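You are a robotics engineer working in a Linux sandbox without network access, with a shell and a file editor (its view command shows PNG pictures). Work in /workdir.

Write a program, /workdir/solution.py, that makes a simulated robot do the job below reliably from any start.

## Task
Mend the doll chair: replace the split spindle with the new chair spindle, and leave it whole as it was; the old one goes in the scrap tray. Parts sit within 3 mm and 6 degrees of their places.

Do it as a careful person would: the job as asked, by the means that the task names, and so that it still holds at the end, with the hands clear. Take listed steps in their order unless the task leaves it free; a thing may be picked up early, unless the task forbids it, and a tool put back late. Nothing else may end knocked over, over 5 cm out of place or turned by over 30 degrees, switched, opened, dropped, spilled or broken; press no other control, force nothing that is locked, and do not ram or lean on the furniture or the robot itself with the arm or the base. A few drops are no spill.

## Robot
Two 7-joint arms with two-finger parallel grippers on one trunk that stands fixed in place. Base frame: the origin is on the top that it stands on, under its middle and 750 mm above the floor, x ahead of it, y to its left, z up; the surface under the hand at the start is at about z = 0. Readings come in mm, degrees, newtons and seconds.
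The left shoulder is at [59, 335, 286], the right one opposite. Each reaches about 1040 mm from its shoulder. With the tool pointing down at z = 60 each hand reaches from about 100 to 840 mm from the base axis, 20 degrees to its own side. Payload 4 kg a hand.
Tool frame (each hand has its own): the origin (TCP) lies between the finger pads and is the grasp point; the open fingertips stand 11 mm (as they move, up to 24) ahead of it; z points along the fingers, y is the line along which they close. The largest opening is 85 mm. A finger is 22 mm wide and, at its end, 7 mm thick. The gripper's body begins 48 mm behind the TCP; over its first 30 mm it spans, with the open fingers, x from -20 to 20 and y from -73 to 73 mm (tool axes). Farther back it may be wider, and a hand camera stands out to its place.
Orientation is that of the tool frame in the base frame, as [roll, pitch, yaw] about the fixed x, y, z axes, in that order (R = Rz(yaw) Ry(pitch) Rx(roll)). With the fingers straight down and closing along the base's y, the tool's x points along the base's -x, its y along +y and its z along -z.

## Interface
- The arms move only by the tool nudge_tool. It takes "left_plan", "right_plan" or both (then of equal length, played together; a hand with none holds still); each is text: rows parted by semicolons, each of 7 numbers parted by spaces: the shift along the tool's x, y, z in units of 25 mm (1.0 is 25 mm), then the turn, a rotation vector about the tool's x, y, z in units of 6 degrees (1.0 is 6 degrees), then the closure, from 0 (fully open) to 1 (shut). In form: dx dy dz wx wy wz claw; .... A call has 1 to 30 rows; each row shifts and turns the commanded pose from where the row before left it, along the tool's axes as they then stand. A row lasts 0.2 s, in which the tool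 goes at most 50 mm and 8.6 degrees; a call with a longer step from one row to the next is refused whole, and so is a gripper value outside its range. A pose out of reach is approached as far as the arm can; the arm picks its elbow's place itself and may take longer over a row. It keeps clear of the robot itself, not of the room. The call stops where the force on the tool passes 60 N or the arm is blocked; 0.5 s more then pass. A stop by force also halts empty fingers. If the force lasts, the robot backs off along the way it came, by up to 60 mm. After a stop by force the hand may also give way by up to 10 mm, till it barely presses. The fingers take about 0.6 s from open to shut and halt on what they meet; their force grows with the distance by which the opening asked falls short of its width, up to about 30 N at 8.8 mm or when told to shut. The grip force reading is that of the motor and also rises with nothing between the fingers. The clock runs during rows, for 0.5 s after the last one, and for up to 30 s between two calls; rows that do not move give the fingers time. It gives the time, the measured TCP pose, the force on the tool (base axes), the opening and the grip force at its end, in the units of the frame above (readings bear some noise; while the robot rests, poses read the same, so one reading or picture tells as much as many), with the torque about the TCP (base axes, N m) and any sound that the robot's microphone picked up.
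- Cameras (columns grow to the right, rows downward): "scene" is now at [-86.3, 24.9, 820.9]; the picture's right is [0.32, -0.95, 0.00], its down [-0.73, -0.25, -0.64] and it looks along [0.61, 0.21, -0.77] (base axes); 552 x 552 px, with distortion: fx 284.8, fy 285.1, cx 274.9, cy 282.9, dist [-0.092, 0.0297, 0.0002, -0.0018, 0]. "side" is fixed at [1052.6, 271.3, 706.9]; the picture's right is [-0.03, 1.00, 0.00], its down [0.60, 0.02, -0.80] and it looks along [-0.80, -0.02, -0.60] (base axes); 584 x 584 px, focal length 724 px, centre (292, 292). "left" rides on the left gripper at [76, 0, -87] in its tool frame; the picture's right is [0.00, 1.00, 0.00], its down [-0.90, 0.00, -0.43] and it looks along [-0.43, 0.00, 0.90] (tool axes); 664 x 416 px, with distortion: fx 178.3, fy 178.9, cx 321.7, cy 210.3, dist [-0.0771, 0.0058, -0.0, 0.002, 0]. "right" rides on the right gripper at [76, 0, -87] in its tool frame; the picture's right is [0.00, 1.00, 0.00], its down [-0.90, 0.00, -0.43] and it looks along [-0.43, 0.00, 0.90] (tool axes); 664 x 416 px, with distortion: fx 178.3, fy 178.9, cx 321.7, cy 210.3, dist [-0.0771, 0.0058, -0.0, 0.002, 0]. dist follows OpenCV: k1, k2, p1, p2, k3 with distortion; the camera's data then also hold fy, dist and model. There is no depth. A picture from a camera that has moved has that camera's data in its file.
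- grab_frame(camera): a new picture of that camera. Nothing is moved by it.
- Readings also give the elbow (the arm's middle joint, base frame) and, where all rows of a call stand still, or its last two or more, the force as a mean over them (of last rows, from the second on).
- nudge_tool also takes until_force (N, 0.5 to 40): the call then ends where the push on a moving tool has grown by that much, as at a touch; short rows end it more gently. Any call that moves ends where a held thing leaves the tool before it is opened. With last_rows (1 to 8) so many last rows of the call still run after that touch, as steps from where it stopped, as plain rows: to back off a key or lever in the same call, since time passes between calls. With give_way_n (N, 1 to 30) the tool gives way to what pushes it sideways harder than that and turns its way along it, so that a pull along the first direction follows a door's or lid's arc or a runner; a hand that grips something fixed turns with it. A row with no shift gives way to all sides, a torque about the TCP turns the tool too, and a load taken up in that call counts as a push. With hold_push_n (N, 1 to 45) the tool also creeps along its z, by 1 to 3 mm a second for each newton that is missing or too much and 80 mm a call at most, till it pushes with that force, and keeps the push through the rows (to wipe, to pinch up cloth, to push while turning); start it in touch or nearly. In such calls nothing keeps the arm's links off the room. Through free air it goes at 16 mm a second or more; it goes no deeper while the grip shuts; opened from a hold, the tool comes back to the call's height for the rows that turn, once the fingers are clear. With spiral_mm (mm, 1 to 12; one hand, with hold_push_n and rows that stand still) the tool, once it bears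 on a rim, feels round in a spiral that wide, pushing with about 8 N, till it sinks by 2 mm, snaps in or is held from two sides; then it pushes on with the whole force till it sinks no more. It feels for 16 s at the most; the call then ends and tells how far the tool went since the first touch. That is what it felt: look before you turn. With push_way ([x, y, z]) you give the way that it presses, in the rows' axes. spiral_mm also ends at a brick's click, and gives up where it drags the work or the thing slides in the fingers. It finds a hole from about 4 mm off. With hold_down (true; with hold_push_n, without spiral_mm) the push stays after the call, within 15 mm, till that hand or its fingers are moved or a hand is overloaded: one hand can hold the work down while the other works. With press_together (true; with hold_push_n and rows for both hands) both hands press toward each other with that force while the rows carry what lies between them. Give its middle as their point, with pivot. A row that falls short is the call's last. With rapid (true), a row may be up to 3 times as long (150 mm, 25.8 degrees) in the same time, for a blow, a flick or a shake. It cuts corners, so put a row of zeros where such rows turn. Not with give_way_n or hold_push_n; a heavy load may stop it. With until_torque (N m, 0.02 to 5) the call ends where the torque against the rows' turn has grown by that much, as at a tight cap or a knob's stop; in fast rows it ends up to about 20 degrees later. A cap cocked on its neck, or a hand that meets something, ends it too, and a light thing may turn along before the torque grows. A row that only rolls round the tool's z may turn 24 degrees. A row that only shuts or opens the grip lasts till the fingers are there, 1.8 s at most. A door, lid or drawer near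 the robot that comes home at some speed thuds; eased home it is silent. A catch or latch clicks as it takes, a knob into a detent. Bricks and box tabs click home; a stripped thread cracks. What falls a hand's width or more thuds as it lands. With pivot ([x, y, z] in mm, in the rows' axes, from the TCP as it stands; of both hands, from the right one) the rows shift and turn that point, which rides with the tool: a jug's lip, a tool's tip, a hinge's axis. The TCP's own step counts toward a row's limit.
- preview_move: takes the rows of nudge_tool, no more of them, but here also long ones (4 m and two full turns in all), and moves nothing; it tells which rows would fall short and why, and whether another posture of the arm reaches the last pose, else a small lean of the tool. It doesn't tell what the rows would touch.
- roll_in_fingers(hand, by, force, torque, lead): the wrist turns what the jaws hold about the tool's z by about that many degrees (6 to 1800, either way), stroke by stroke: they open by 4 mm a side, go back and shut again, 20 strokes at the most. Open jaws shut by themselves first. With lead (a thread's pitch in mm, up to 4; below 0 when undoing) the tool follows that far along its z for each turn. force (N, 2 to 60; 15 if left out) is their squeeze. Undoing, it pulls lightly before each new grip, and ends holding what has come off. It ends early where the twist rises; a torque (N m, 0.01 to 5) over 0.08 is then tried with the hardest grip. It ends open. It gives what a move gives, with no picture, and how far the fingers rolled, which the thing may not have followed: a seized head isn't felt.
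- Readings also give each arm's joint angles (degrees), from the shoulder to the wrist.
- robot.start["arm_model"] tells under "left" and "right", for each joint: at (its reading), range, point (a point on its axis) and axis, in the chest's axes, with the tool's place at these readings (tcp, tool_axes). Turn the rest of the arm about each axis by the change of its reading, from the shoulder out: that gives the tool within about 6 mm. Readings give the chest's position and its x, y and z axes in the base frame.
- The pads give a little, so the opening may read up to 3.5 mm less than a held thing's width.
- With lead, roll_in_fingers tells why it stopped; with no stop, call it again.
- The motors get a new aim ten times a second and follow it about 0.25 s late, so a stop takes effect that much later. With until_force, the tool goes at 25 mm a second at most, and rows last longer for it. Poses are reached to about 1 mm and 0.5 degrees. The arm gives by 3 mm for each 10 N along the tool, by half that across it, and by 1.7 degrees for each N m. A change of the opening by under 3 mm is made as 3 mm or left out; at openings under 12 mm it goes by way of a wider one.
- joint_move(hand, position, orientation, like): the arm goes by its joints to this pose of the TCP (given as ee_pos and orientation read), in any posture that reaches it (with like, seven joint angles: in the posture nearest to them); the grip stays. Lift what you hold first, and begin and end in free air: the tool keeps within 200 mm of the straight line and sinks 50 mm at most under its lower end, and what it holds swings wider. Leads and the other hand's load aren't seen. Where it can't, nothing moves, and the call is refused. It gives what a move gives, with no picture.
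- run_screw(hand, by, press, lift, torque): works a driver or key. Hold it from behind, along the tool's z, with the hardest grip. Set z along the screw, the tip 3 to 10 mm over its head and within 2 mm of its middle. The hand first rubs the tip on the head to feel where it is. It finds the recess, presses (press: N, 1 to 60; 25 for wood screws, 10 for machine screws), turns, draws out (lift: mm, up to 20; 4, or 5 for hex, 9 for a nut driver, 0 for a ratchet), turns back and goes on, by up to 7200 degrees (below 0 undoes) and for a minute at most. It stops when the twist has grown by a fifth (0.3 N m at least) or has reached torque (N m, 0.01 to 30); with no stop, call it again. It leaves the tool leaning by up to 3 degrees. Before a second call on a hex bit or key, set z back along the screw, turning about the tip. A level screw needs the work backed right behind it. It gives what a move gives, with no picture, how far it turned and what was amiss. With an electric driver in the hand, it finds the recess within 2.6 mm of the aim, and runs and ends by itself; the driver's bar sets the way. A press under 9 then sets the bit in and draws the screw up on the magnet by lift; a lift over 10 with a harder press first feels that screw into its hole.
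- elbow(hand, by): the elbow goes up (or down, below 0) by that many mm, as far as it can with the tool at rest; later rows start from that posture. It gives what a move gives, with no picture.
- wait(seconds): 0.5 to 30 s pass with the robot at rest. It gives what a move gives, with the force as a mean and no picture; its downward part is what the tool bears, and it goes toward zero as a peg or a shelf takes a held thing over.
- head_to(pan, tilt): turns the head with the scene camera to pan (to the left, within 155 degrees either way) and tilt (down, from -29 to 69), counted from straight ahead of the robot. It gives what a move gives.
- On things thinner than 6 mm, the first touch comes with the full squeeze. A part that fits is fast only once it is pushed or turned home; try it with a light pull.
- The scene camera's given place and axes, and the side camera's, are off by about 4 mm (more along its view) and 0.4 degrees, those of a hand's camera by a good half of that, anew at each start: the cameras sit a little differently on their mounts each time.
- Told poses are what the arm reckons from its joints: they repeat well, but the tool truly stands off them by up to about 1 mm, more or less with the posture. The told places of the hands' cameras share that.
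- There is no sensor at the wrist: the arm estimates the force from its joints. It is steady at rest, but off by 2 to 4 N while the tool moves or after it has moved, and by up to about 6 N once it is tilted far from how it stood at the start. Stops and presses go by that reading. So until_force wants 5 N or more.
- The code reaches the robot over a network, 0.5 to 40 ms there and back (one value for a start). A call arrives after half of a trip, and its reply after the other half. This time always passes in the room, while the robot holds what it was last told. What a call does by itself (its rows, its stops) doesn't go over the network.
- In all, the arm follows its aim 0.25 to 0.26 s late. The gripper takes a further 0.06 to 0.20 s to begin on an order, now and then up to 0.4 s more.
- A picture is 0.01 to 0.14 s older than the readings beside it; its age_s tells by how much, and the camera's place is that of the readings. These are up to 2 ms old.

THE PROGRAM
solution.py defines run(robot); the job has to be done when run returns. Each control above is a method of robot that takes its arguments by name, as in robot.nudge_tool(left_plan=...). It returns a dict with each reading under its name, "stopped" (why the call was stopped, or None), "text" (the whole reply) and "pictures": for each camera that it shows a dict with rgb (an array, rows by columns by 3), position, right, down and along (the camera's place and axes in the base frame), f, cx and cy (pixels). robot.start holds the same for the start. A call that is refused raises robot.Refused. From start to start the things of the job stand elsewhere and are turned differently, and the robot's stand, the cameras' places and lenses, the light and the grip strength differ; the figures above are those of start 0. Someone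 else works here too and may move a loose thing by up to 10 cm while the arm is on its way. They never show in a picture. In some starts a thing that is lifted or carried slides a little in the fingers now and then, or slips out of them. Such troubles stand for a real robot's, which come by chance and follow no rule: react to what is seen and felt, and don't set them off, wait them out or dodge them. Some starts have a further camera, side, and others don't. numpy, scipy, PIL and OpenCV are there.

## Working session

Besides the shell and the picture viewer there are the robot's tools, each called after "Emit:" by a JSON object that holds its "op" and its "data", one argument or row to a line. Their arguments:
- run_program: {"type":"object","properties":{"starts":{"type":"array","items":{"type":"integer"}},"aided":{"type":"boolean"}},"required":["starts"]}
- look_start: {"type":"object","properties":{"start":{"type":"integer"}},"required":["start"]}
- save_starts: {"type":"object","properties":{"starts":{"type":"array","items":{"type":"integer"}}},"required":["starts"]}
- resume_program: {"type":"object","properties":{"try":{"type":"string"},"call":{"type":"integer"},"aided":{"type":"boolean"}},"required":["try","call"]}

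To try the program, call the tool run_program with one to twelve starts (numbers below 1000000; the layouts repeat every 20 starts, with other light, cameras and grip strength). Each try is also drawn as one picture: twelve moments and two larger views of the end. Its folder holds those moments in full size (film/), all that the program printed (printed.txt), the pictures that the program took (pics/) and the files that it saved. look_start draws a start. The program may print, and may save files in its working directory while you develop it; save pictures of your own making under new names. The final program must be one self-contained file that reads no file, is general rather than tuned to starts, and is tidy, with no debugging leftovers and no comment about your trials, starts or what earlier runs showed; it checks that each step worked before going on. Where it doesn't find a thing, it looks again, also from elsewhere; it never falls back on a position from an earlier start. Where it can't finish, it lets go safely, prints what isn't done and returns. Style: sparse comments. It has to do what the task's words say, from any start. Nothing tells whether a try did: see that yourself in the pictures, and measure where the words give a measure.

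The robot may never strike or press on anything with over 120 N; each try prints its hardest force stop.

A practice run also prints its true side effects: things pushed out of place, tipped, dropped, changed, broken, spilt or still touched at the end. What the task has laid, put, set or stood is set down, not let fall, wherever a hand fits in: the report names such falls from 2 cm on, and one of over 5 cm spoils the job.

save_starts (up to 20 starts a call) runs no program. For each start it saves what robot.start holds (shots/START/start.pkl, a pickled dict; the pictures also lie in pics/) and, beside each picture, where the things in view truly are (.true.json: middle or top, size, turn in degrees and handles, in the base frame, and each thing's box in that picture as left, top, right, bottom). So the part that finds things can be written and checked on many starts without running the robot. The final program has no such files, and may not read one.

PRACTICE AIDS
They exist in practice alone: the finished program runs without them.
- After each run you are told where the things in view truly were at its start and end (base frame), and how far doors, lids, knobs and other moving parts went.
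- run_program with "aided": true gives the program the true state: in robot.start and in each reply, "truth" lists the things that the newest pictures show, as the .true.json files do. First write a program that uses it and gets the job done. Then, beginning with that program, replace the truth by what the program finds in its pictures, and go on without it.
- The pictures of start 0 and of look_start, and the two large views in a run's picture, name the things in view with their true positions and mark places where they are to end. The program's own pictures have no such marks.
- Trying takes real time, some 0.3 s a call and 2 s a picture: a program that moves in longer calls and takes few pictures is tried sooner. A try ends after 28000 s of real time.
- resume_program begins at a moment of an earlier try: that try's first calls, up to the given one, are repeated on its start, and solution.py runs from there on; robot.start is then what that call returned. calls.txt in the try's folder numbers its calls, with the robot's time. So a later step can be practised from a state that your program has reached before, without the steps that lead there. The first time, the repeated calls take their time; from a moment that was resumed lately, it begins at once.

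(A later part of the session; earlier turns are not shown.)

View /workdir/pics/scenes0.png

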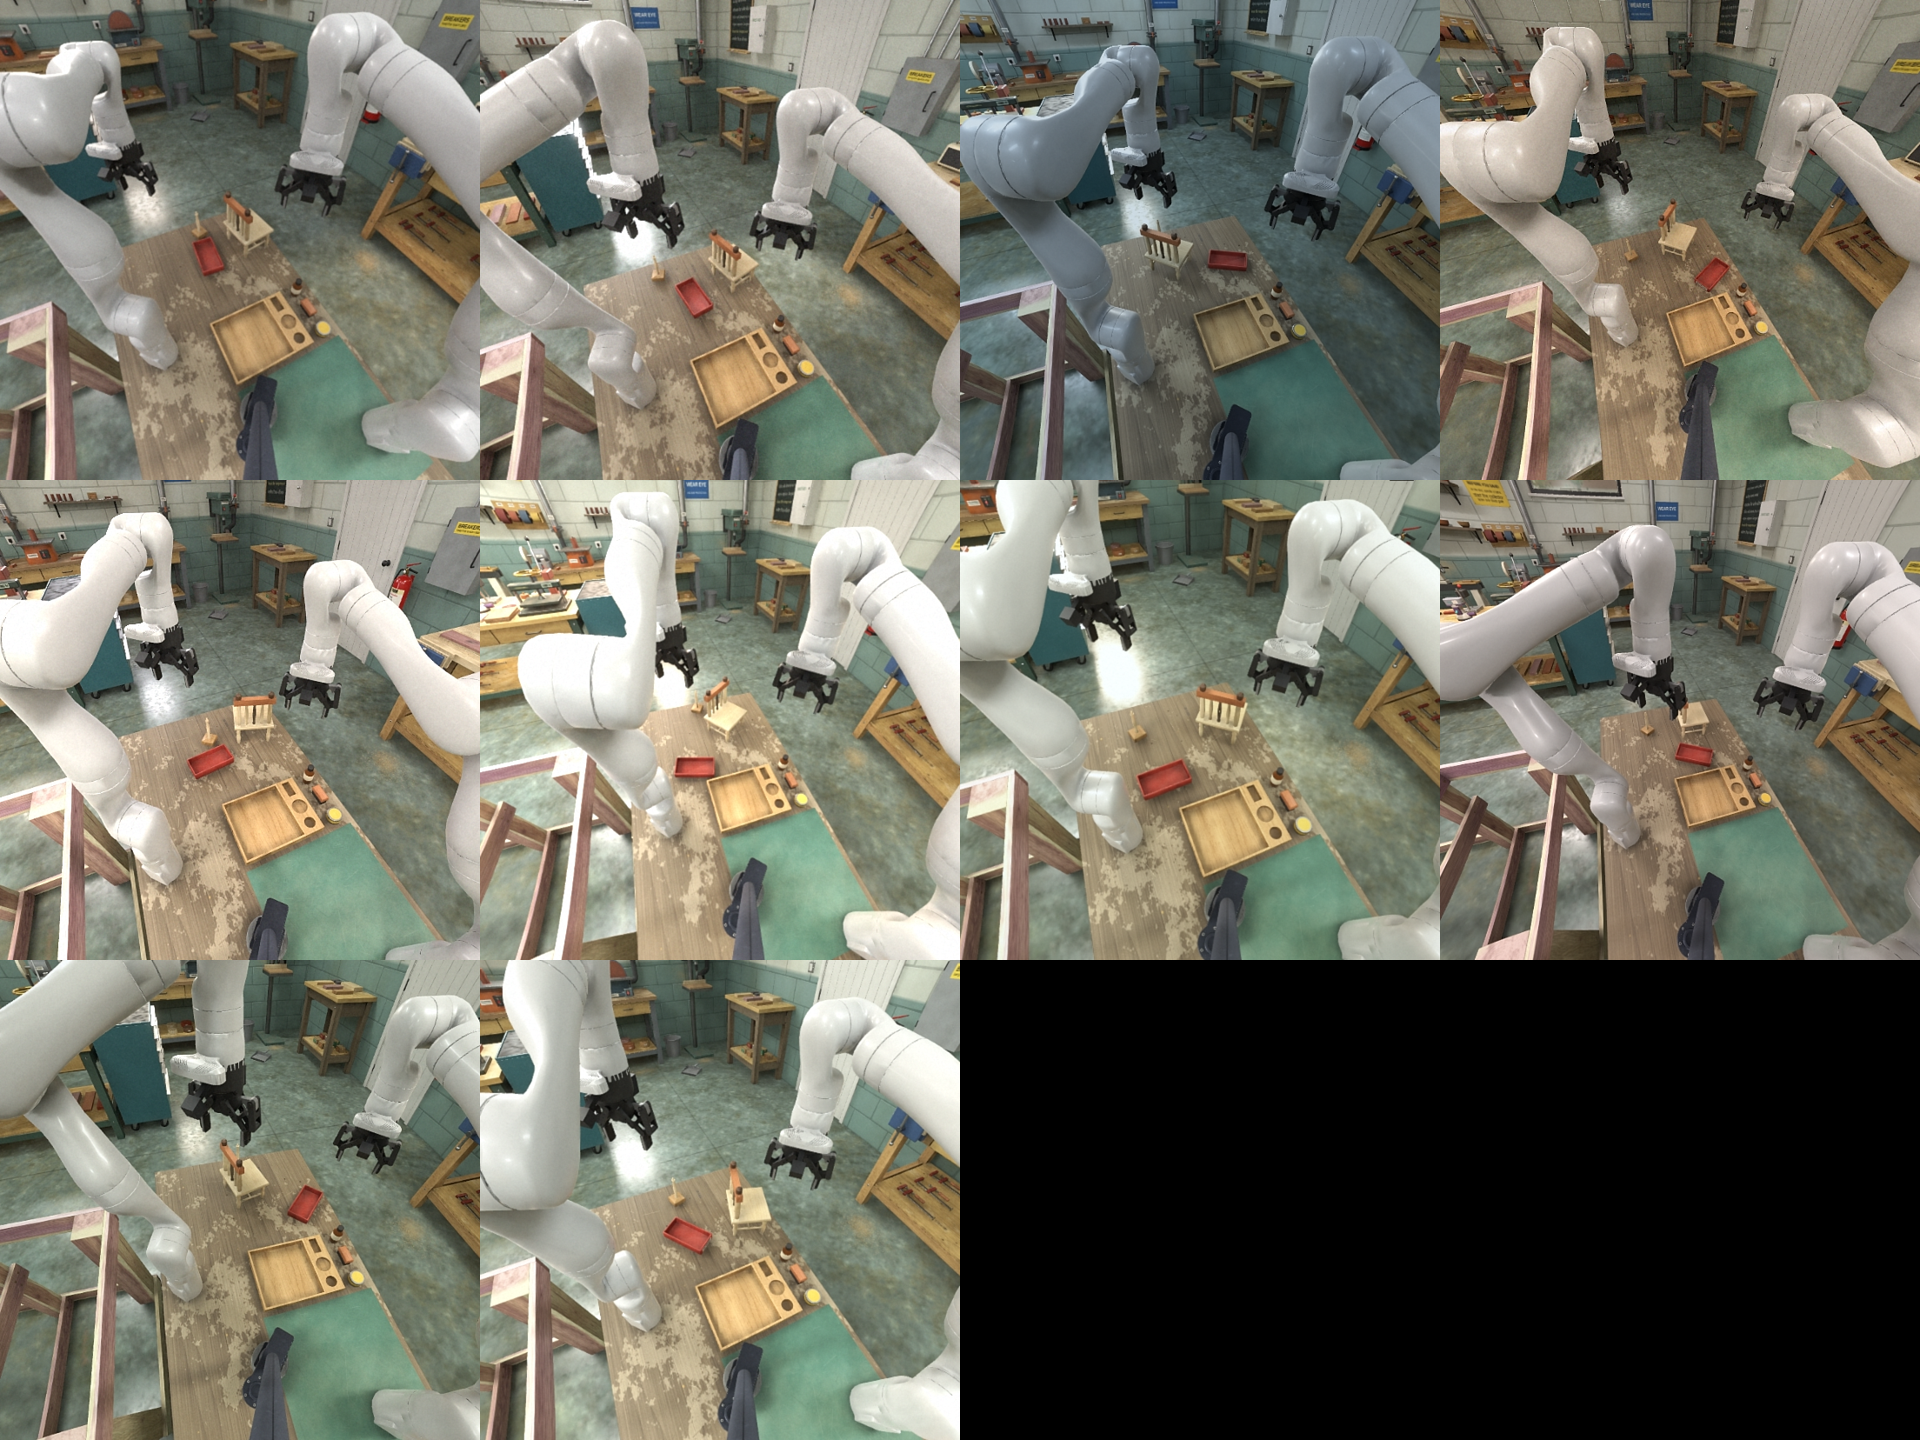

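View /workdir/pics/scenes1.png

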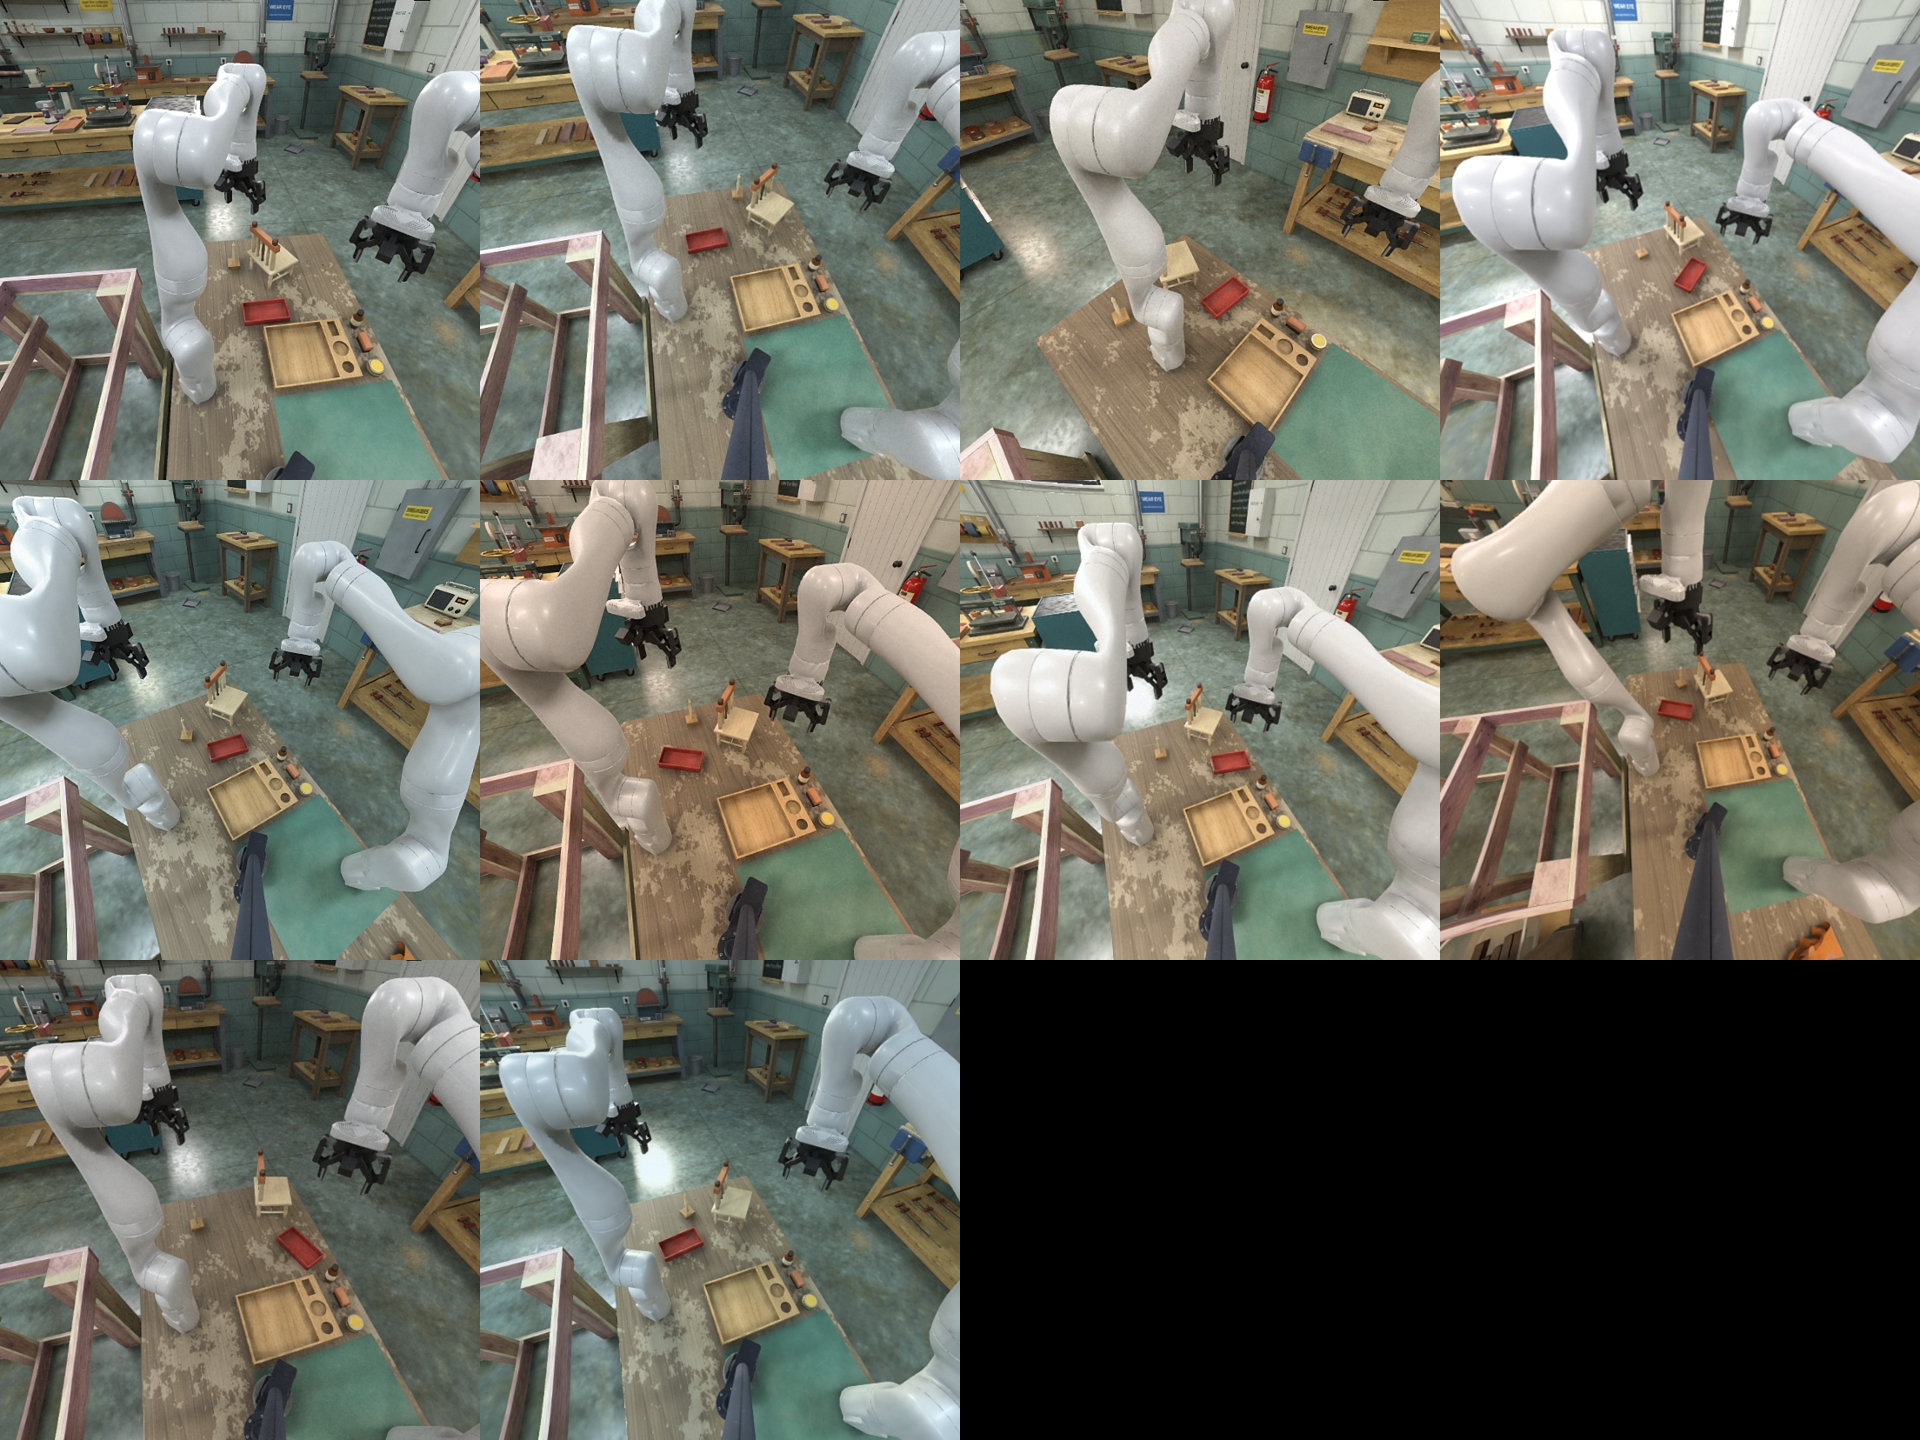

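View /workdir/pics/z.png

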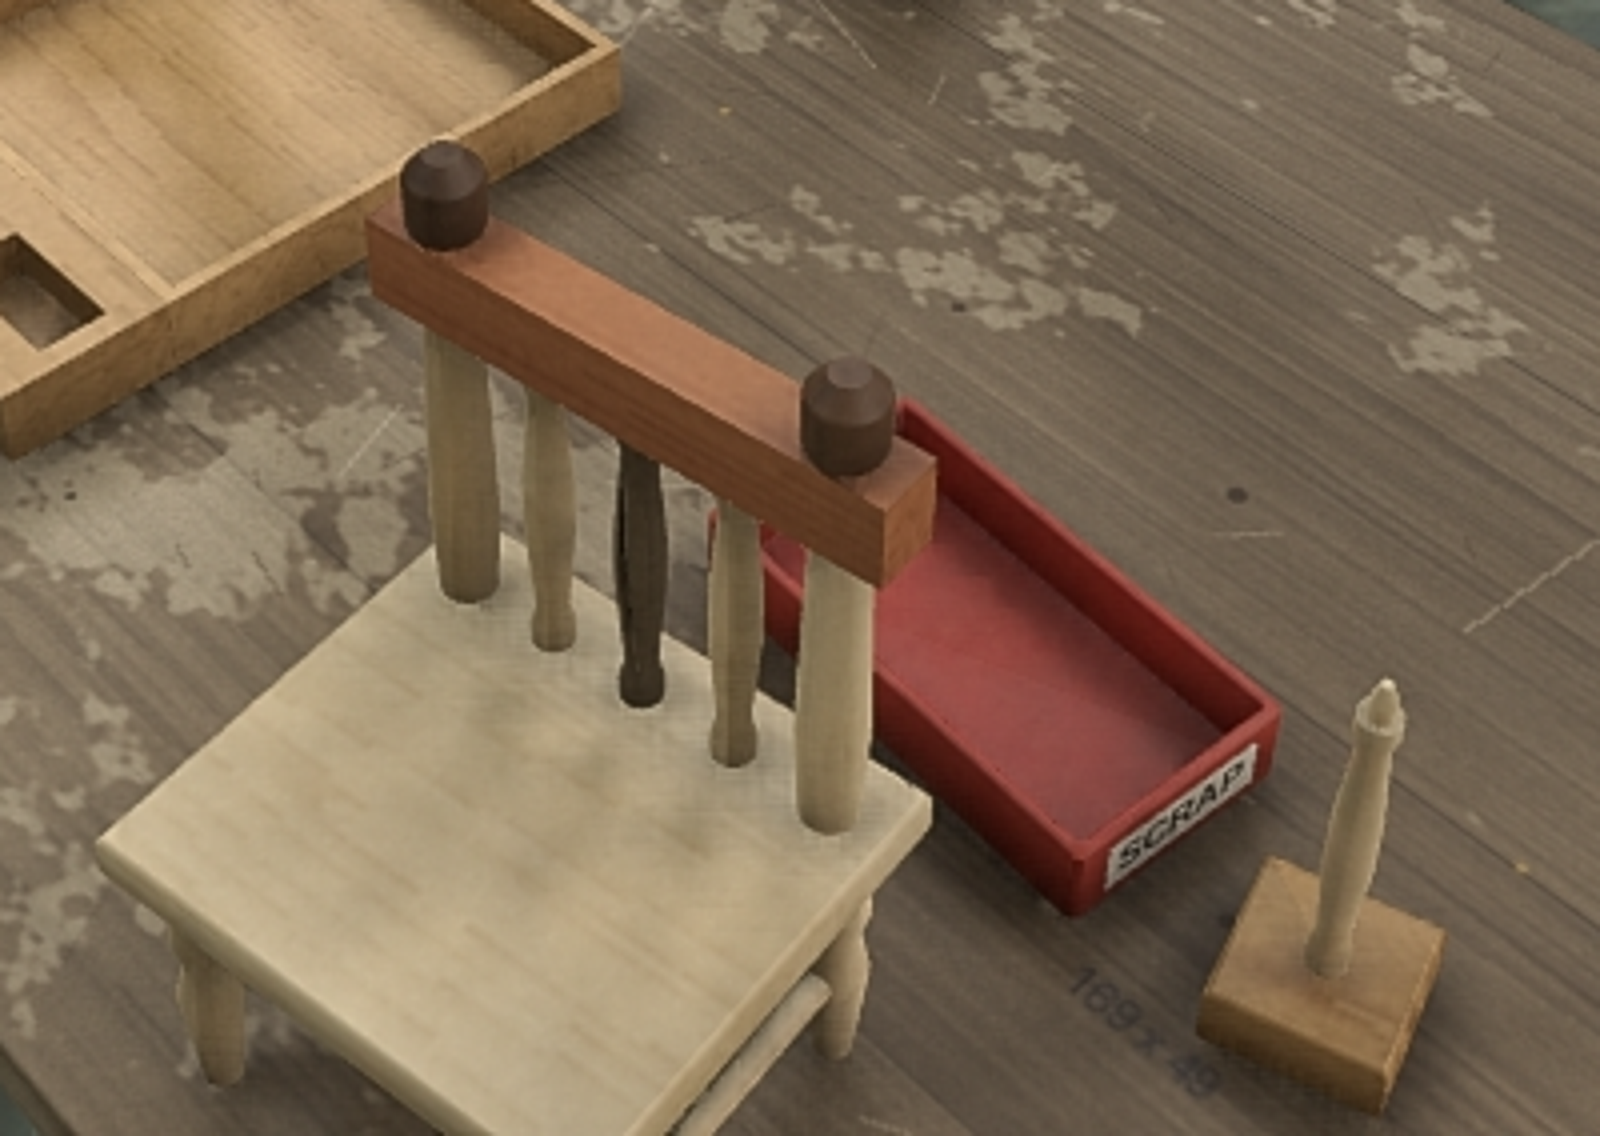

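```bash
mkdir -p /workdir/dev && cd /workdir/dev && cat > probe_lib.py <<'E'
import numpy as np, pickle
from scipy.spatial.transform import Rotation as Rot

def down(yaw, tilt=0.0):
    return (Rot.from_euler('z', yaw, degrees=True) * Rot.from_euler('xyz', [180, 0, 180], degrees=True) * Rot.from_euler('y', tilt, degrees=True)).as_matrix()

class Arm:
    def __init__(s, robot, hand='left'):
        s.r = robot; s.h = hand; s.last = robot.start; s.claw = 1 - robot.start[hand + '_grip_width'] / 85.3; s.claw = float(np.clip(s.claw, 0, 1)); s.n = 0
        s.shots = []
    @property
    def p(s): return np.array(s.last[s.h + '_ee_pos'], float)
    @property
    def R(s): return Rot.from_euler('xyz', s.last[s.h + '_orientation'], degrees=True).as_matrix()
    def show(s, tag):
        l = s.last; h = s.h
        print(tag, 't', l['t'], l[h + '_ee_pos'], l[h + '_orientation'], 'F', l[h + '_force'], 'T', l[h + '_wrist_torque'], 'w', l[h + '_grip_width'], l[h + '_finger_force'], 'q', l[h + '_joint angles'], l['stopped'], list(l.get('pictures', {})))
    def go(s, p, R=None, claw=None, step=30, turn=7, tag='', **kw):
        R = s.R if R is None else R
        if claw is not None: s.claw = claw
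        p0, R0 = s.p, s.R
        rv = Rot.from_matrix(R0.T @ R).as_rotvec()
        n = max(1, int(np.ceil(np.linalg.norm(p - p0) / step)), int(np.ceil(np.degrees(np.linalg.norm(rv)) / turn)))
        rows = []
        for i in range(n):
            Ri = R0 @ Rot.from_rotvec(rv * i / n).as_matrix()
            d = Ri.T @ (np.array(p) - p0) / n / 25
            w = np.degrees(rv) / n / 6
            rows.append(' '.join('%.4f' % v for v in [*d, *w, s.claw]))
        for i in range(0, n, 30):
            s.last = s.r.nudge_tool(**{s.h + '_plan': ';'.join(rows[i:i + 30])}, **kw)
            if s.last['stopped']: break
        s.show('go %s -> %s' % (tag, np.round(p, 1)))
        return s.last
    def rows(s, text, tag='', **kw):
        s.last = s.r.nudge_tool(**{s.h + '_plan': text}, **kw); s.show('rows ' + tag); return s.last
    def grip(s, claw):
        s.claw = claw
        return s.rows('0 0 0 0 0 0 %.4f' % claw, 'grip')
    def snap(s, cams=('left',)):
        for c in cams:
            o = s.r.grab_frame(camera=c)
            s.shots.append(dict(cam=c, pic=o['pictures'][c], p=s.p, R=s.R, truth=o.get('truth'), w=s.last[s.h + '_grip_width']))
        pickle.dump(s.shots, open('shots.pkl', 'wb'))
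        return o
E
cat > p1.py <<'E'
def run(robot):
    a = Arm(robot)
    print(robot.start.keys())
    T = robot.start['truth']; print(type(T)); print(str(T)[:600])
    c = np.array([554., 247, 0]); yaw = 54
    u = np.array([np.cos(np.radians(yaw)), np.sin(np.radians(yaw)), 0]); v = np.array([-u[1], u[0], 0])
    o = a.go(c + [0, 0, 330], down(yaw - 90)); print(o['text']); print(o.keys())
    o = a.snap(); print(o['text']); print(o.keys())
    a.go(c + [0, 0, 285], down(yaw - 90)); a.snap()
    a.go(c + [0, 0, 285], down(yaw - 90))
    a.go(c + [0, 0, 285], down(yaw - 90))
    a.go(c + [0, 0, 290], down(yaw - 180)); a.snap()
    a.go(c + [0, 0, 290], down(yaw - 270)); a.snap()
    a.go(c + [0, 0, 290], down(yaw - 180))
    a.go(c + [0, 0, 290], down(yaw - 90))
    f = c + 60 * u
    a.go(f + [0, 0, 290], down(yaw - 90), claw=0.5); a.snap()
    a.go(f + [0, 0, 250], step=10); a.snap(('left', 'side'))
    a.grip(1.0); a.snap(('left', 'side'))
    for i in range(6):
        a.rows('0 0 -0.12 0 0 0 1; 0 0 0 0 0 0 1; 0 0 0 0 0 0 1; 0 0 0 0 0 0 1')
    o = a.snap(('left', 'side')); print(o['truth'])
    a.go(f + [0, 0, 300], step=5); a.snap(('left', 'side'))
E
cat probe_lib.py p1.py > ../solution.py
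```

```text
(no output)
```

Emit:
{"op": "run_program", "data": {
  "starts": [0],
  "aided": true
}}

```text
start 0: the program ran to its end; ended at 33 s after 31 calls; force stops 0; side effects: chair finial1 is still touched; picture: runs/002_start0/film.png
truly, at the start (base frame, mm): doll chair middle [594.0, 217.0, 122.0], turned 54.0 degrees; chair spindle middle [536.0, 223.0, 154.0], turned 54.0 degrees; chair spindle middle [571.0, 433.0, 71.0], turned 63.0 degrees; chair spindle middle [572.0, 271.0, 154.0], turned 54.0 degrees; crest rail middle [554.0, 247.0, 218.0], turned 54.0 degrees; walnut finial middle [518.0, 199.0, 243.0], turned 54.0 degrees; walnut finial middle [590.0, 295.0, 243.0], turned 54.0 degrees; split spindle middle [554.0, 247.0, 154.0], turned 54.0 degrees; chair scrap top [459.0, 346.0, 5.0], turned 130.0 degrees; oil bottle middle [407.0, -25.0, 45.0], turned 45.0 degrees; scrap tray middle [459.0, 346.0, 15.0], turned 130.0 degrees; wax brush middle [353.0, -80.0, 20.0], turned 45.0 degrees; spindle holder middle [571.0, 433.0, 10.0], turned 63.0 degrees; oak gift tray middle [213.0, 53.0, 15.0], turned 45.0 degrees
truly, at the end (base frame, mm): doll chair middle [594.0, 217.0, 122.0], turned 54.0 degrees; chair spindle middle [536.0, 222.0, 154.0], turned 53.0 degrees; chair spindle middle [571.0, 433.0, 71.0], turned 63.0 degrees; chair spindle middle [571.0, 271.0, 154.0], turned 54.0 degrees; crest rail middle [553.0, 247.0, 218.0], turned 54.0 degrees; walnut finial middle [518.0, 198.0, 243.0], turned 54.0 degrees; walnut finial middle [589.0, 296.0, 288.0], turned 54.0 degrees; split spindle middle [553.0, 247.0, 154.0], turned 54.0 degrees; chair scrap top [459.0, 346.0, 5.0], turned 130.0 degrees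; spindle holder middle [571.0, 433.0, 10.0], turned 63.0 degrees; scrap tray middle [459.0, 346.0, 15.0], turned 130.0 degrees; oil bottle middle [407.0, -25.0, 45.0], turned 45.0 degrees; wax brush middle [353.0, -80.0, 20.0], turned 45.0 degrees; oak gift tray middle [213.0, 53.0, 15.0], turned 45.0 degrees
1.7] T [0.1, 0.55, -0.15] w 20.7 29.8 q [8.3, 32.0, 8.4, 71.2, -4.6, 77.1, -144.0] None []
rows  t 29.6 [588.8, 295.4, 265.1] [180.0, 0.0, 143.8] F [2.0, 1.5, -0.4] T [0.04, 0.47, -0.15] w 20.7 30.1 q [8.3, 31.9, 8.4, 70.8, -4.6, 77.6, -144.0] None []
rows  t 30.9 [588.9, 295.1, 268.0] [180.0, 0.0, 143.8] F [0.8, 0.6, -0.4] T [0.16, 0.28, -0.25] w 20.7 29.7 q [8.3, 31.8, 8.5, 70.4, -4.6, 78.1, -144.0] None []
[{'name': 'doll chair', 'centre': [594.0, 217.0, 122.0], 'size': [156.0, 140.0, 243.0], 'yaw': 54.0, 'tilt': 0, 'foot_top_z': [0.0, 243.0]}, {'name': 'chair spindle', 'centre': [536.0, 222.0, 154.0], 'size': [14.0, 14.0, 126.0], 'yaw': 53.0, 'tilt': 0, 'foot_top_z': [91.0, 217.0]}, {'name': 'chair spindle', 'centre': [571.0, 433.0, 71.0], 'size': [14.0, 14.0, 126.0], 'yaw': 63.0, 'tilt': 0, 'foot_top_z': [8.0, 134.0]}, {'name': 'chair spindle', 'centre': [571.0, 271.0, 154.0], 'size': [14.0, 14.0, 126.0], 'yaw': 54.0, 'tilt': 0, 'foot_top_z': [91.0, 217.0]}, {'name': 'crest rail', 'centre': [553.0, 247.0, 218.0], 'size': [156.0, 20.0, 26.0], 'yaw': 54.0, 'tilt': 0, 'foot_top_z': [205.0, 231.0]}, {'name': 'walnut finial', 'centre': [518.0, 198.0, 243.0], 'size': [21.0, 21.0, 23.0], 'yaw': 54.0, 'tilt': 0, 'foot_top_z': [231.0, 254.0]}, {'name': 'walnut finial', 'centre': [589.0, 295.0, 256.0], 'size': [21.0, 21.0, 23.0], 'yaw': 54.0, 'tilt': 0, 'foot_top_z': [244.0, 267.0]}, {'name': 'split spindle', 'centre': [553.0, 247.0, 154.0], 'size': [14.0, 14.0, 126.0],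 'yaw': 54.0, 'tilt': 0, 'foot_top_z': [91.0, 217.0]}, {'name': 'chair scrap', 'top': [459.0, 346.0, 5.0], 'size': [75.0, 155.0], 'yaw': 130.0}, {'name': 'spindle holder', 'centre': [571.0, 433.0, 10.0], 'size': [52.0, 52.0, 20.0], 'yaw': 63.0, 'tilt': 0, 'foot_top_z': [0.0, 20.0]}, {'name': 'scrap tray', 'centre': [459.0, 346.0, 15.0], 'size': [85.0, 165.0, 30.0], 'yaw': 130.0, 'tilt': 0, 'foot_top_z': [0.0, 30.0]}, {'name': 'oil bottle', 'centre': [407.0, -25.0, 45.0], 'size': [35.0, 35.0, 89.0], 'yaw': 45.0, 'tilt': 0, 'foot_top_z': [0.0, 89.0]}, {'name': 'wax brush', 'centre': [353.0, -80.0, 20.0], 'size': [60.0, 28.0, 40.0], 'yaw': 45.0, 'tilt': 0, 'foot_top_z': [0.0, 40.0]}, {'name': 'oak gift tray', 'centre': [213.0, 53.0, 15.0], 'size': [206.0, 272.0, 30.0], 'yaw': 45.0, 'tilt': 0, 'foot_top_z': [0.0, 30.0]}]
go  -> [589.3 295.5 300. ] t 32.9 [589.2, 296.0, 300.5] [180.0, 0.0, 143.8] F [2.5, 0.1, -1.0] T [0.18, 0.32, -0.12] w 20.7 30.3 q [8.3, 31.1, 8.8, 65.6, -4.6, 83.6, -144.0] None []
```

```bash
cd /workdir/runs/002_start0; ls . pics film; cut -c1-260 printed.txt; head -5 calls.txt | cut -c1-200
```

```text
.:
calls.txt
film
film.png
pics
printed.txt
shots.pkl
solution.py

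film:
00_0s.png
01_5s.png
02_5s.png
03_13s.png
04_13s.png
05_19s.png
06_19s.png
07_24s.png
08_24s.png
09_30s.png
10_30s.png
11_33s.png

pics:
000_left.json
000_left.png
000_right.json
000_right.png
000_scene.json
000_scene.png
000_side.json
000_side.png
002_left.json
002_left.png
005_left.json
005_left.png
009_left.json
009_left.png
012_left.json
012_left.png
017_left.json
017_left.png
019_left.json
019_left.png
020_side.json
020_side.png
022_left.json
022_left.png
023_side.json
023_side.png
032_left.json
032_left.png
033_side.json
033_side.png
035_left.json
035_left.png
036_side.json
036_side.png
dict_keys(['stopped', 'text', 't', 'left_ee_pos', 'left_orientation', 'left_force', 'left_wrist_torque', 'left_grip_width', 'left_finger_force', 'left_joint angles', 'left_elbow', 'right_ee_pos', 'right_orientation', 'right_force', 'right_wrist_torque', 'right
<class 'list'>
[{'name': 'doll chair', 'centre': [594.0, 217.0, 122.0], 'size': [156.0, 140.0, 243.0], 'yaw': 54.0, 'tilt': 0, 'foot_top_z': [0.0, 243.0]}, {'name': 'chair spindle', 'centre': [536.0, 223.0, 154.0], 'size': [14.0, 14.0, 126.0], 'yaw': 54.0, 'tilt': 0, 'foot_t
go  -> [554. 247. 330.] t 3.5 [553.4, 247.9, 329.7] [180.0, -0.2, 144.1] F [2.0, 1.3, 0.6] T [-0.12, 0.22, 0.03] w 85.3 0.0 q [13.8, 26.4, 7.6, 67.9, -3.3, 86.1, -150.8] None []
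t: 3.5
left_ee_pos: [553.4, 247.9, 329.7]
left_orientation: [180.0, -0.2, 144.1]
left_force: [2.0, 1.3, 0.6]
left_wrist_torque: [-0.12, 0.22, 0.03]
left_grip_width: 85.3
left_finger_force: 0.0
left_joint angles: [13.8, 26.4, 7.6, 67.9, -3.3, 86.1, -150.8]
left_elbow: [244.0, 290.1, 661.9]
right_ee_pos: [376.0, 20.5, 434.5]
right_orientation: [179.9, 0.0, 179.9]
right_force: [0.0, 0.0, -0.1]
right_wrist_torque: [0.0, 0.01, 0.01]
right_grip_width: 85.3
right_finger_force: 0.0
right_joint angles: [48.7, 23.1, 1.6, 53.7, -0.7, 103.1, 132.5]
right_elbow: [173.1, -208.9, 673.1]
left joints allow a turn about the tool's z of: [360.0, -30.0]
chest position: [-0.1, 0.1, 285.8]
chest axes: [[1.0, 0.0, 0.0], [0.0, 1.0, 0.0], [0.0, 0.0, 1.0]]
head pan, tilt: [18.7, 50.1]
dict_keys(['stopped', 'text', 't', 'left_ee_pos', 'left_orientation', 'left_force', 'left_wrist_torque', 'left_grip_width', 'left_finger_force', 'left_joint angles', 'left_elbow', 'right_ee_pos', 'right_orientation', 'right_force', 'right_wrist_torque', 'right
taken
dict_keys(['stopped', 'text', 'taken', 'truth', 'pictures'])
go  -> [554. 247. 285.] t 5.2 [555.6, 246.2, 285.3] [180.0, 0.3, 144.1] F [1.1, 1.7, 0.1] T [-0.1, 0.0, -0.14] w 85.3 0.0 q [14.0, 27.3, 7.7, 74.7, -3.8, 78.0, -150.5] None []
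go  -> [554. 247. 285.] t 6.0 [553.6, 246.5, 285.1] [179.8, 0.0, 143.6] F [2.1, -0.9, 0.2] T [0.34, 0.08, -0.15] w 85.3 0.0 q [14.3, 27.2, 7.7, 75.0, -3.4, 78.0, -150.3] None []
go  -> [554. 247. 285.] t 6.8 [554.2, 247.6, 285.2] [-179.9, -0.4, 144.1] F [0.9, 0.4, 1.0] T [0.06, -0.05, -0.13] w 85.3 0.1 q [14.0, 27.6, 7.8, 74.2, -3.6, 78.8, -150.5] None []
go  -> [554. 247. 290.] t 9.9 [554.4, 247.4, 290.1] [179.9, 0.1, 53.9] F [2.0, 0.1, -2.0] T [0.14, 0.2, 0.08] w 85.3 0.0 q [1.7, 27.9, -12.7, 73.5, 5.9, 79.0, -67.9] None []
go  -> [554. 247. 290.] t 13.0 [553.5, 247.1, 290.6] [179.9, -0.3, -35.9] F [1.4, 0.6, 0.1] T [-0.07, 0.04, -0.03] w 85.3 0.0 q [-9.7, 30.7, -33.1, 73.3, 16.2, 80.4, 13.7] None []
go  -> [554. 247. 290.] t 16.2 [554.2, 247.5, 290.4] [179.8, -0.1, 54.3] F [0.5, 0.3, 0.5] T [-0.04, -0.02, -0.09] w 85.3 0.1 q [1.9, 27.8, -12.4, 73.8, 5.9, 78.8, -68.4] None []
go  -> [554. 247. 290.] t 19.3 [554.2, 247.7, 290.4] [-180.0, -0.2, 144.0] F [0.1, 0.7, -0.8] T [-0.01, 0.12, -0.08] w 85.3 0.0 q [13.6, 27.3, 7.1, 73.8, -3.3, 79.3, -150.6] None []
go  -> [589.3 295.5 290. ] t 20.7 [589.6, 295.7, 289.6] [179.9, -0.2, 144.0] F [1.7, -0.2, -0.5] T [0.04, 0.14, -0.03] w 42.5 0.1 q [8.1, 31.5, 8.2, 67.0, -4.2, 82.0, -144.5] None []
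go  -> [589.3 295.5 250. ] t 22.0 [588.6, 294.7, 253.0] [180.0, -0.1, 143.9] F [-1.9, 0.7, 6.4] T [-0.06, 0.09, -0.05] w 42.8 1.3 q [8.4, 32.4, 8.3, 72.2, -4.5, 75.8, -144.1] None []
rows grip t 23.1 [589.6, 295.4, 255.2] [179.9, 0.2, 143.8] F [0.5, -0.4, 8.8] T [0.35, 0.23, -0.03] w 20.7 29.4 q [8.2, 32.3, 8.3, 72.0, -4.6, 75.8, -143.9] None []
rows  t 24.4 [589.6, 295.4, 255.2] [179.9, 0.1, 143.8] F [1.8, -0.5, 4.2] T [0.33, 0.16, -0.01] w 20.7 29.8 q [8.3, 32.3, 8.3, 72.0, -4.6, 75.9, -143.9] None []
rows  t 25.8 [588.7, 295.3, 256.4] [180.0, 0.0, 143.8] F [1.1, 0.1, 0.2] T [0.23, 0.15, -0.01] w 20.7 29.7 q [8.3, 32.2, 8.3, 71.9, -4.6, 76.2, -144.0] None []
rows  t 27.1 [588.8, 295.1, 259.2] [180.0, 0.0, 143.8] F [1.6, 0.6, -0.1] T [0.14, 0.25, -0.12] w 20.7 30.0 q [8.3, 32.1, 8.4, 71.6, -4.6, 76.6, -144.0] None []
rows  t 28.4 [588.7, 295.4, 262.2] [180.0, 0.0, 143.8] F [2.6, 0.6, -1.7] T [0.1, 0.55, -0.15] w 20.7 29.8 q [8.3, 32.0, 8.4, 71.2, -4.6, 77.1, -144.0] None []
rows  t 29.6 [588.8, 295.4, 265.1] [180.0, 0.0, 143.8] F [2.0, 1.5, -0.4] T [0.04, 0.47, -0.15] w 20.7 30.1 q [8.3, 31.9, 8.4, 70.8, -4.6, 77.6, -144.0] None []
rows  t 30.9 [588.9, 295.1, 268.0] [180.0, 0.0, 143.8] F [0.8, 0.6, -0.4] T [0.16, 0.28, -0.25] w 20.7 29.7 q [8.3, 31.8, 8.5, 70.4, -4.6, 78.1, -144.0] None []
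[{'name': 'doll chair', 'centre': [594.0, 217.0, 122.0], 'size': [156.0, 140.0, 243.0], 'yaw': 54.0, 'tilt': 0, 'foot_top_z': [0.0, 243.0]}, {'name': 'chair spindle', 'centre': [536.0, 222.0, 154.0], 'size': [14.0, 14.0, 126.0], 'yaw': 53.0, 'tilt': 0, 'foot_t
go  -> [589.3 295.5 300. ] t 32.9 [589.2, 296.0, 300.5] [180.0, 0.0, 143.8] F [2.5, 0.1, -1.0] T [0.18, 0.32, -0.12] w 20.7 30.3 q [8.3, 31.1, 8.8, 65.6, -4.6, 83.6, -144.0] None []
1 3.5 s nudge_tool
2 3.5 s grab_frame
3 5.2 s nudge_tool
4 5.2 s grab_frame
5 6.0 s nudge_tool
```

```bash
cd /workdir/dev; cat > mont.py <<'E'
import sys,numpy as np
from PIL import Image
# mont.py out cols scale crop(x0,y0,x1,y1 or -) files...
out,cols,scale,crop=sys.argv[1],int(sys.argv[2]),float(sys.argv[3]),sys.argv[4]
ims=[]
for f in sys.argv[5:]:
    im=Image.open(f).convert('RGB')
    if crop!='-': im=im.crop(tuple(int(v) for v in crop.split(',')))
    ims.append(im.resize((int(im.width*scale),int(im.height*scale)),Image.BICUBIC))
w=max(i.width for i in ims);h=max(i.height for i in ims)
M=Image.new('RGB',(w*cols,h*((len(ims)+cols-1)//cols)))
for k,i in enumerate(ims): M.paste(i,(k%cols*w,k//cols*h))
M.save('/workdir/pics/'+out)
E
cd ../runs/002_start0/pics; python3 /workdir/dev/mont.py a.png 3 1.4 122,76,522,416 002_left.png 005_left.png 009_left.png 012_left.png 017_left.png 035_left.png; python3 /workdir/dev/mont.py b.png 2 3 200,250,420,520 023_side.png 036_side.png
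```

```text
(no output)
```

View /workdir/pics/a.png

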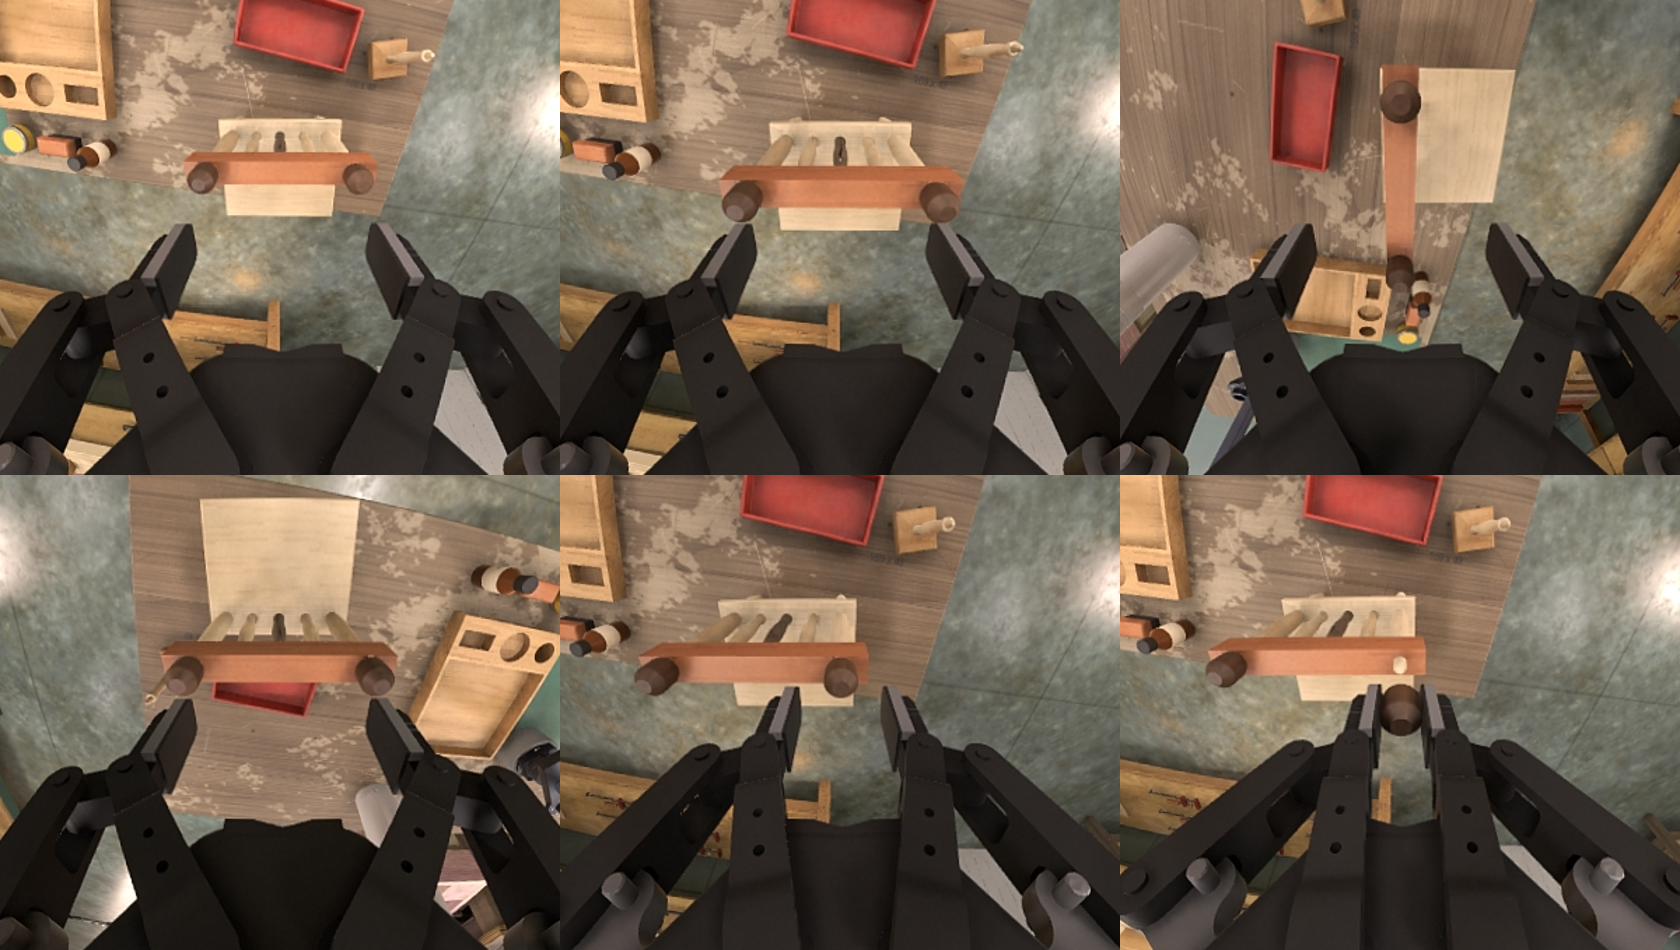

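View /workdir/pics/b.png

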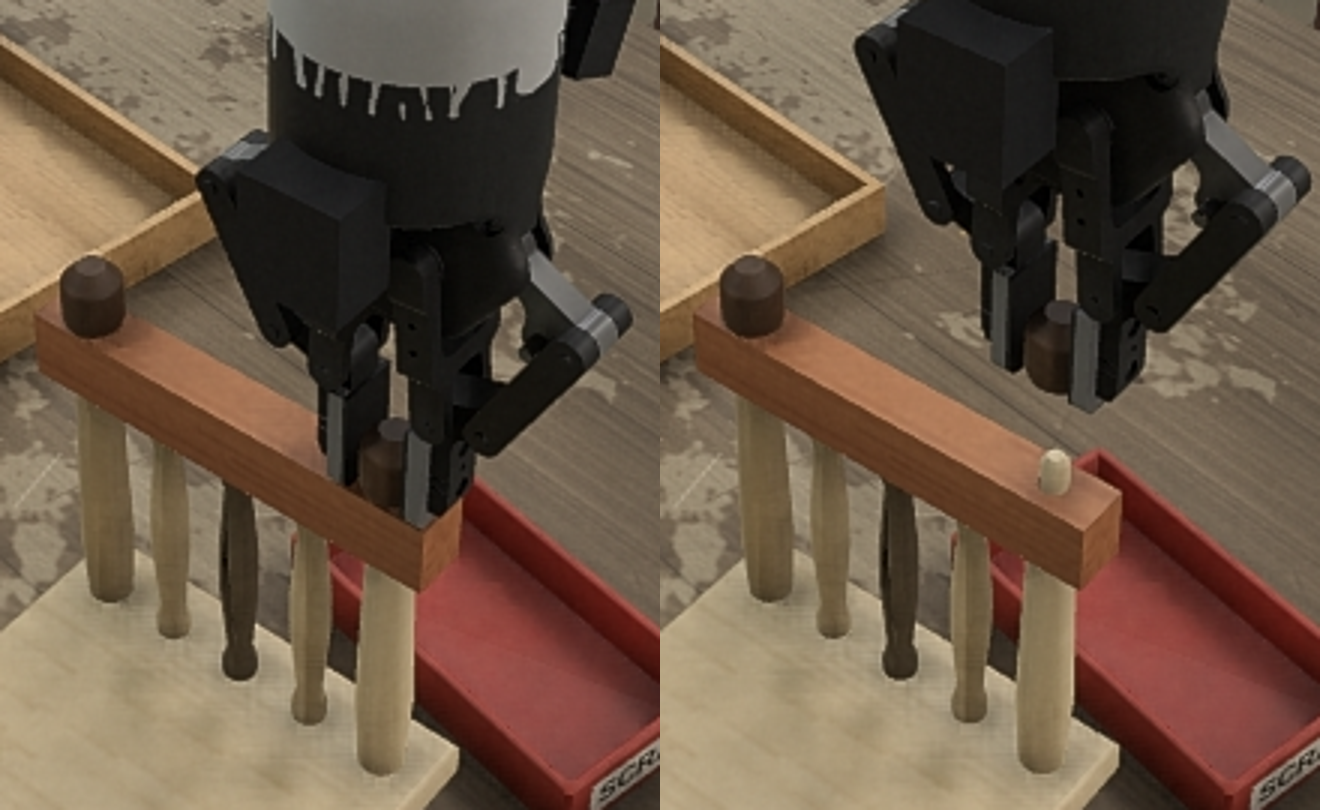

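```bash
cd /workdir/dev && python3 - <<'E'
s=open('probe_lib.py').read()
s=s.replace("s.shots = []","s.shots = []; s.cp, s.cR = s.p, s.R")
s=s.replace("R = s.R if R is None else R","R = s.cR if R is None else R; p = np.array(p, float)")
s=s.replace("p0, R0 = s.p, s.R","p0, R0 = s.cp, s.cR")
s=s.replace("        s.show('go %s","        s.cp, s.cR = (s.p, R) if s.last['stopped'] else (p, R)\n        s.show('go %s")
s=s.replace(", 'q', l[h + '_joint angles'], l['stopped'], list(l.get('pictures', {})))",", l['stopped'])")
s+='''    def truth(s, *names):
        o = s.snap()
        for t in o['truth']:
            if any(n in t['name'] for n in names): print('     T', t['name'], t.get('centre'), t['yaw'], t.get('tilt'))
    def wait(s, t=0.5):
        s.last = s.r.wait(seconds=t); s.show('wait')
def W(w): return 1 - w / 85.3
'''
open('probe_lib.py','w').write(s)
E
cat > p2.py <<'E'
def run(robot):
    a = Arm(robot)
    c = np.array([554., 247, 0]); yaw = 53.5
    u = np.array([np.cos(np.radians(yaw)), np.sin(np.radians(yaw)), 0]); v = np.array([-u[1], u[0], 0]); Z = np.array([0, 0, 1.])
    R = down(yaw - 180)
    a.go(c + 330 * Z, down(yaw - 90))
    a.go(c + 330 * Z, R); a.wait(); a.wait(1)
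    for i in range(6): a.go(a.cp + [0.3, 0, 0])
    for i in range(6): a.go(a.cp - [0.3, 0, 0])
    spots = [np.array([420., 200, 0]), np.array([330., 400, 0])]
    for k, sg in enumerate((1, -1)):
        f = c + 60 * u * sg
        a.go(f + 290 * Z, R, claw=W(45)); a.snap()
        a.go(f + 258 * Z, step=10); a.grip(1.0)
        a.go(f + 300 * Z, step=8); a.snap()
        a.go(spots[k] + 300 * Z); a.go(spots[k] + 45 * Z)
        a.go(spots[k] + 26.5 * Z, step=5); a.grip(W(45))
        a.go(spots[k] + 70 * Z); a.truth('finial')
        a.go(spots[k] + 300 * Z)
    a.go(c + 290 * Z); a.snap()
    a.go(c + 236 * Z, step=10); a.grip(1.0); a.snap()
    for z in (242, 250, 260, 270, 280, 300): a.go(c + z * Z, step=5)
    a.truth('rail', 'spindle', 'doll'); a.snap(('side',))
    s = np.array([330., 290, 0])
    a.go(s + 300 * Z); a.go(s + 50 * Z); a.go(s + 30.5 * Z, step=5); a.grip(W(45)); a.go(s + 90 * Z); a.truth('rail')
    a.go(s + 300 * Z)
    a.go(c + 290 * Z + 60 * v, down(yaw - 90)); a.snap(('left', 'side'))
    a.go(c + 290 * Z, R, claw=W(35)); a.snap()
    a.go(c + 205 * Z, step=10); a.snap(); a.grip(1.0); a.snap(('left', 'side'))
    for z in (210, 216, 225, 240): a.go(c + z * Z, step=5)
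    a.truth('spindle', 'doll'); a.snap(('side',))
    a.go(c + 300 * Z); a.snap(('left', 'side'))
    a.go(c + 380 * Z); a.snap(('left', 'side'))
E
cat probe_lib.py p2.py > ../solution.py
```

```text
(no output)
```

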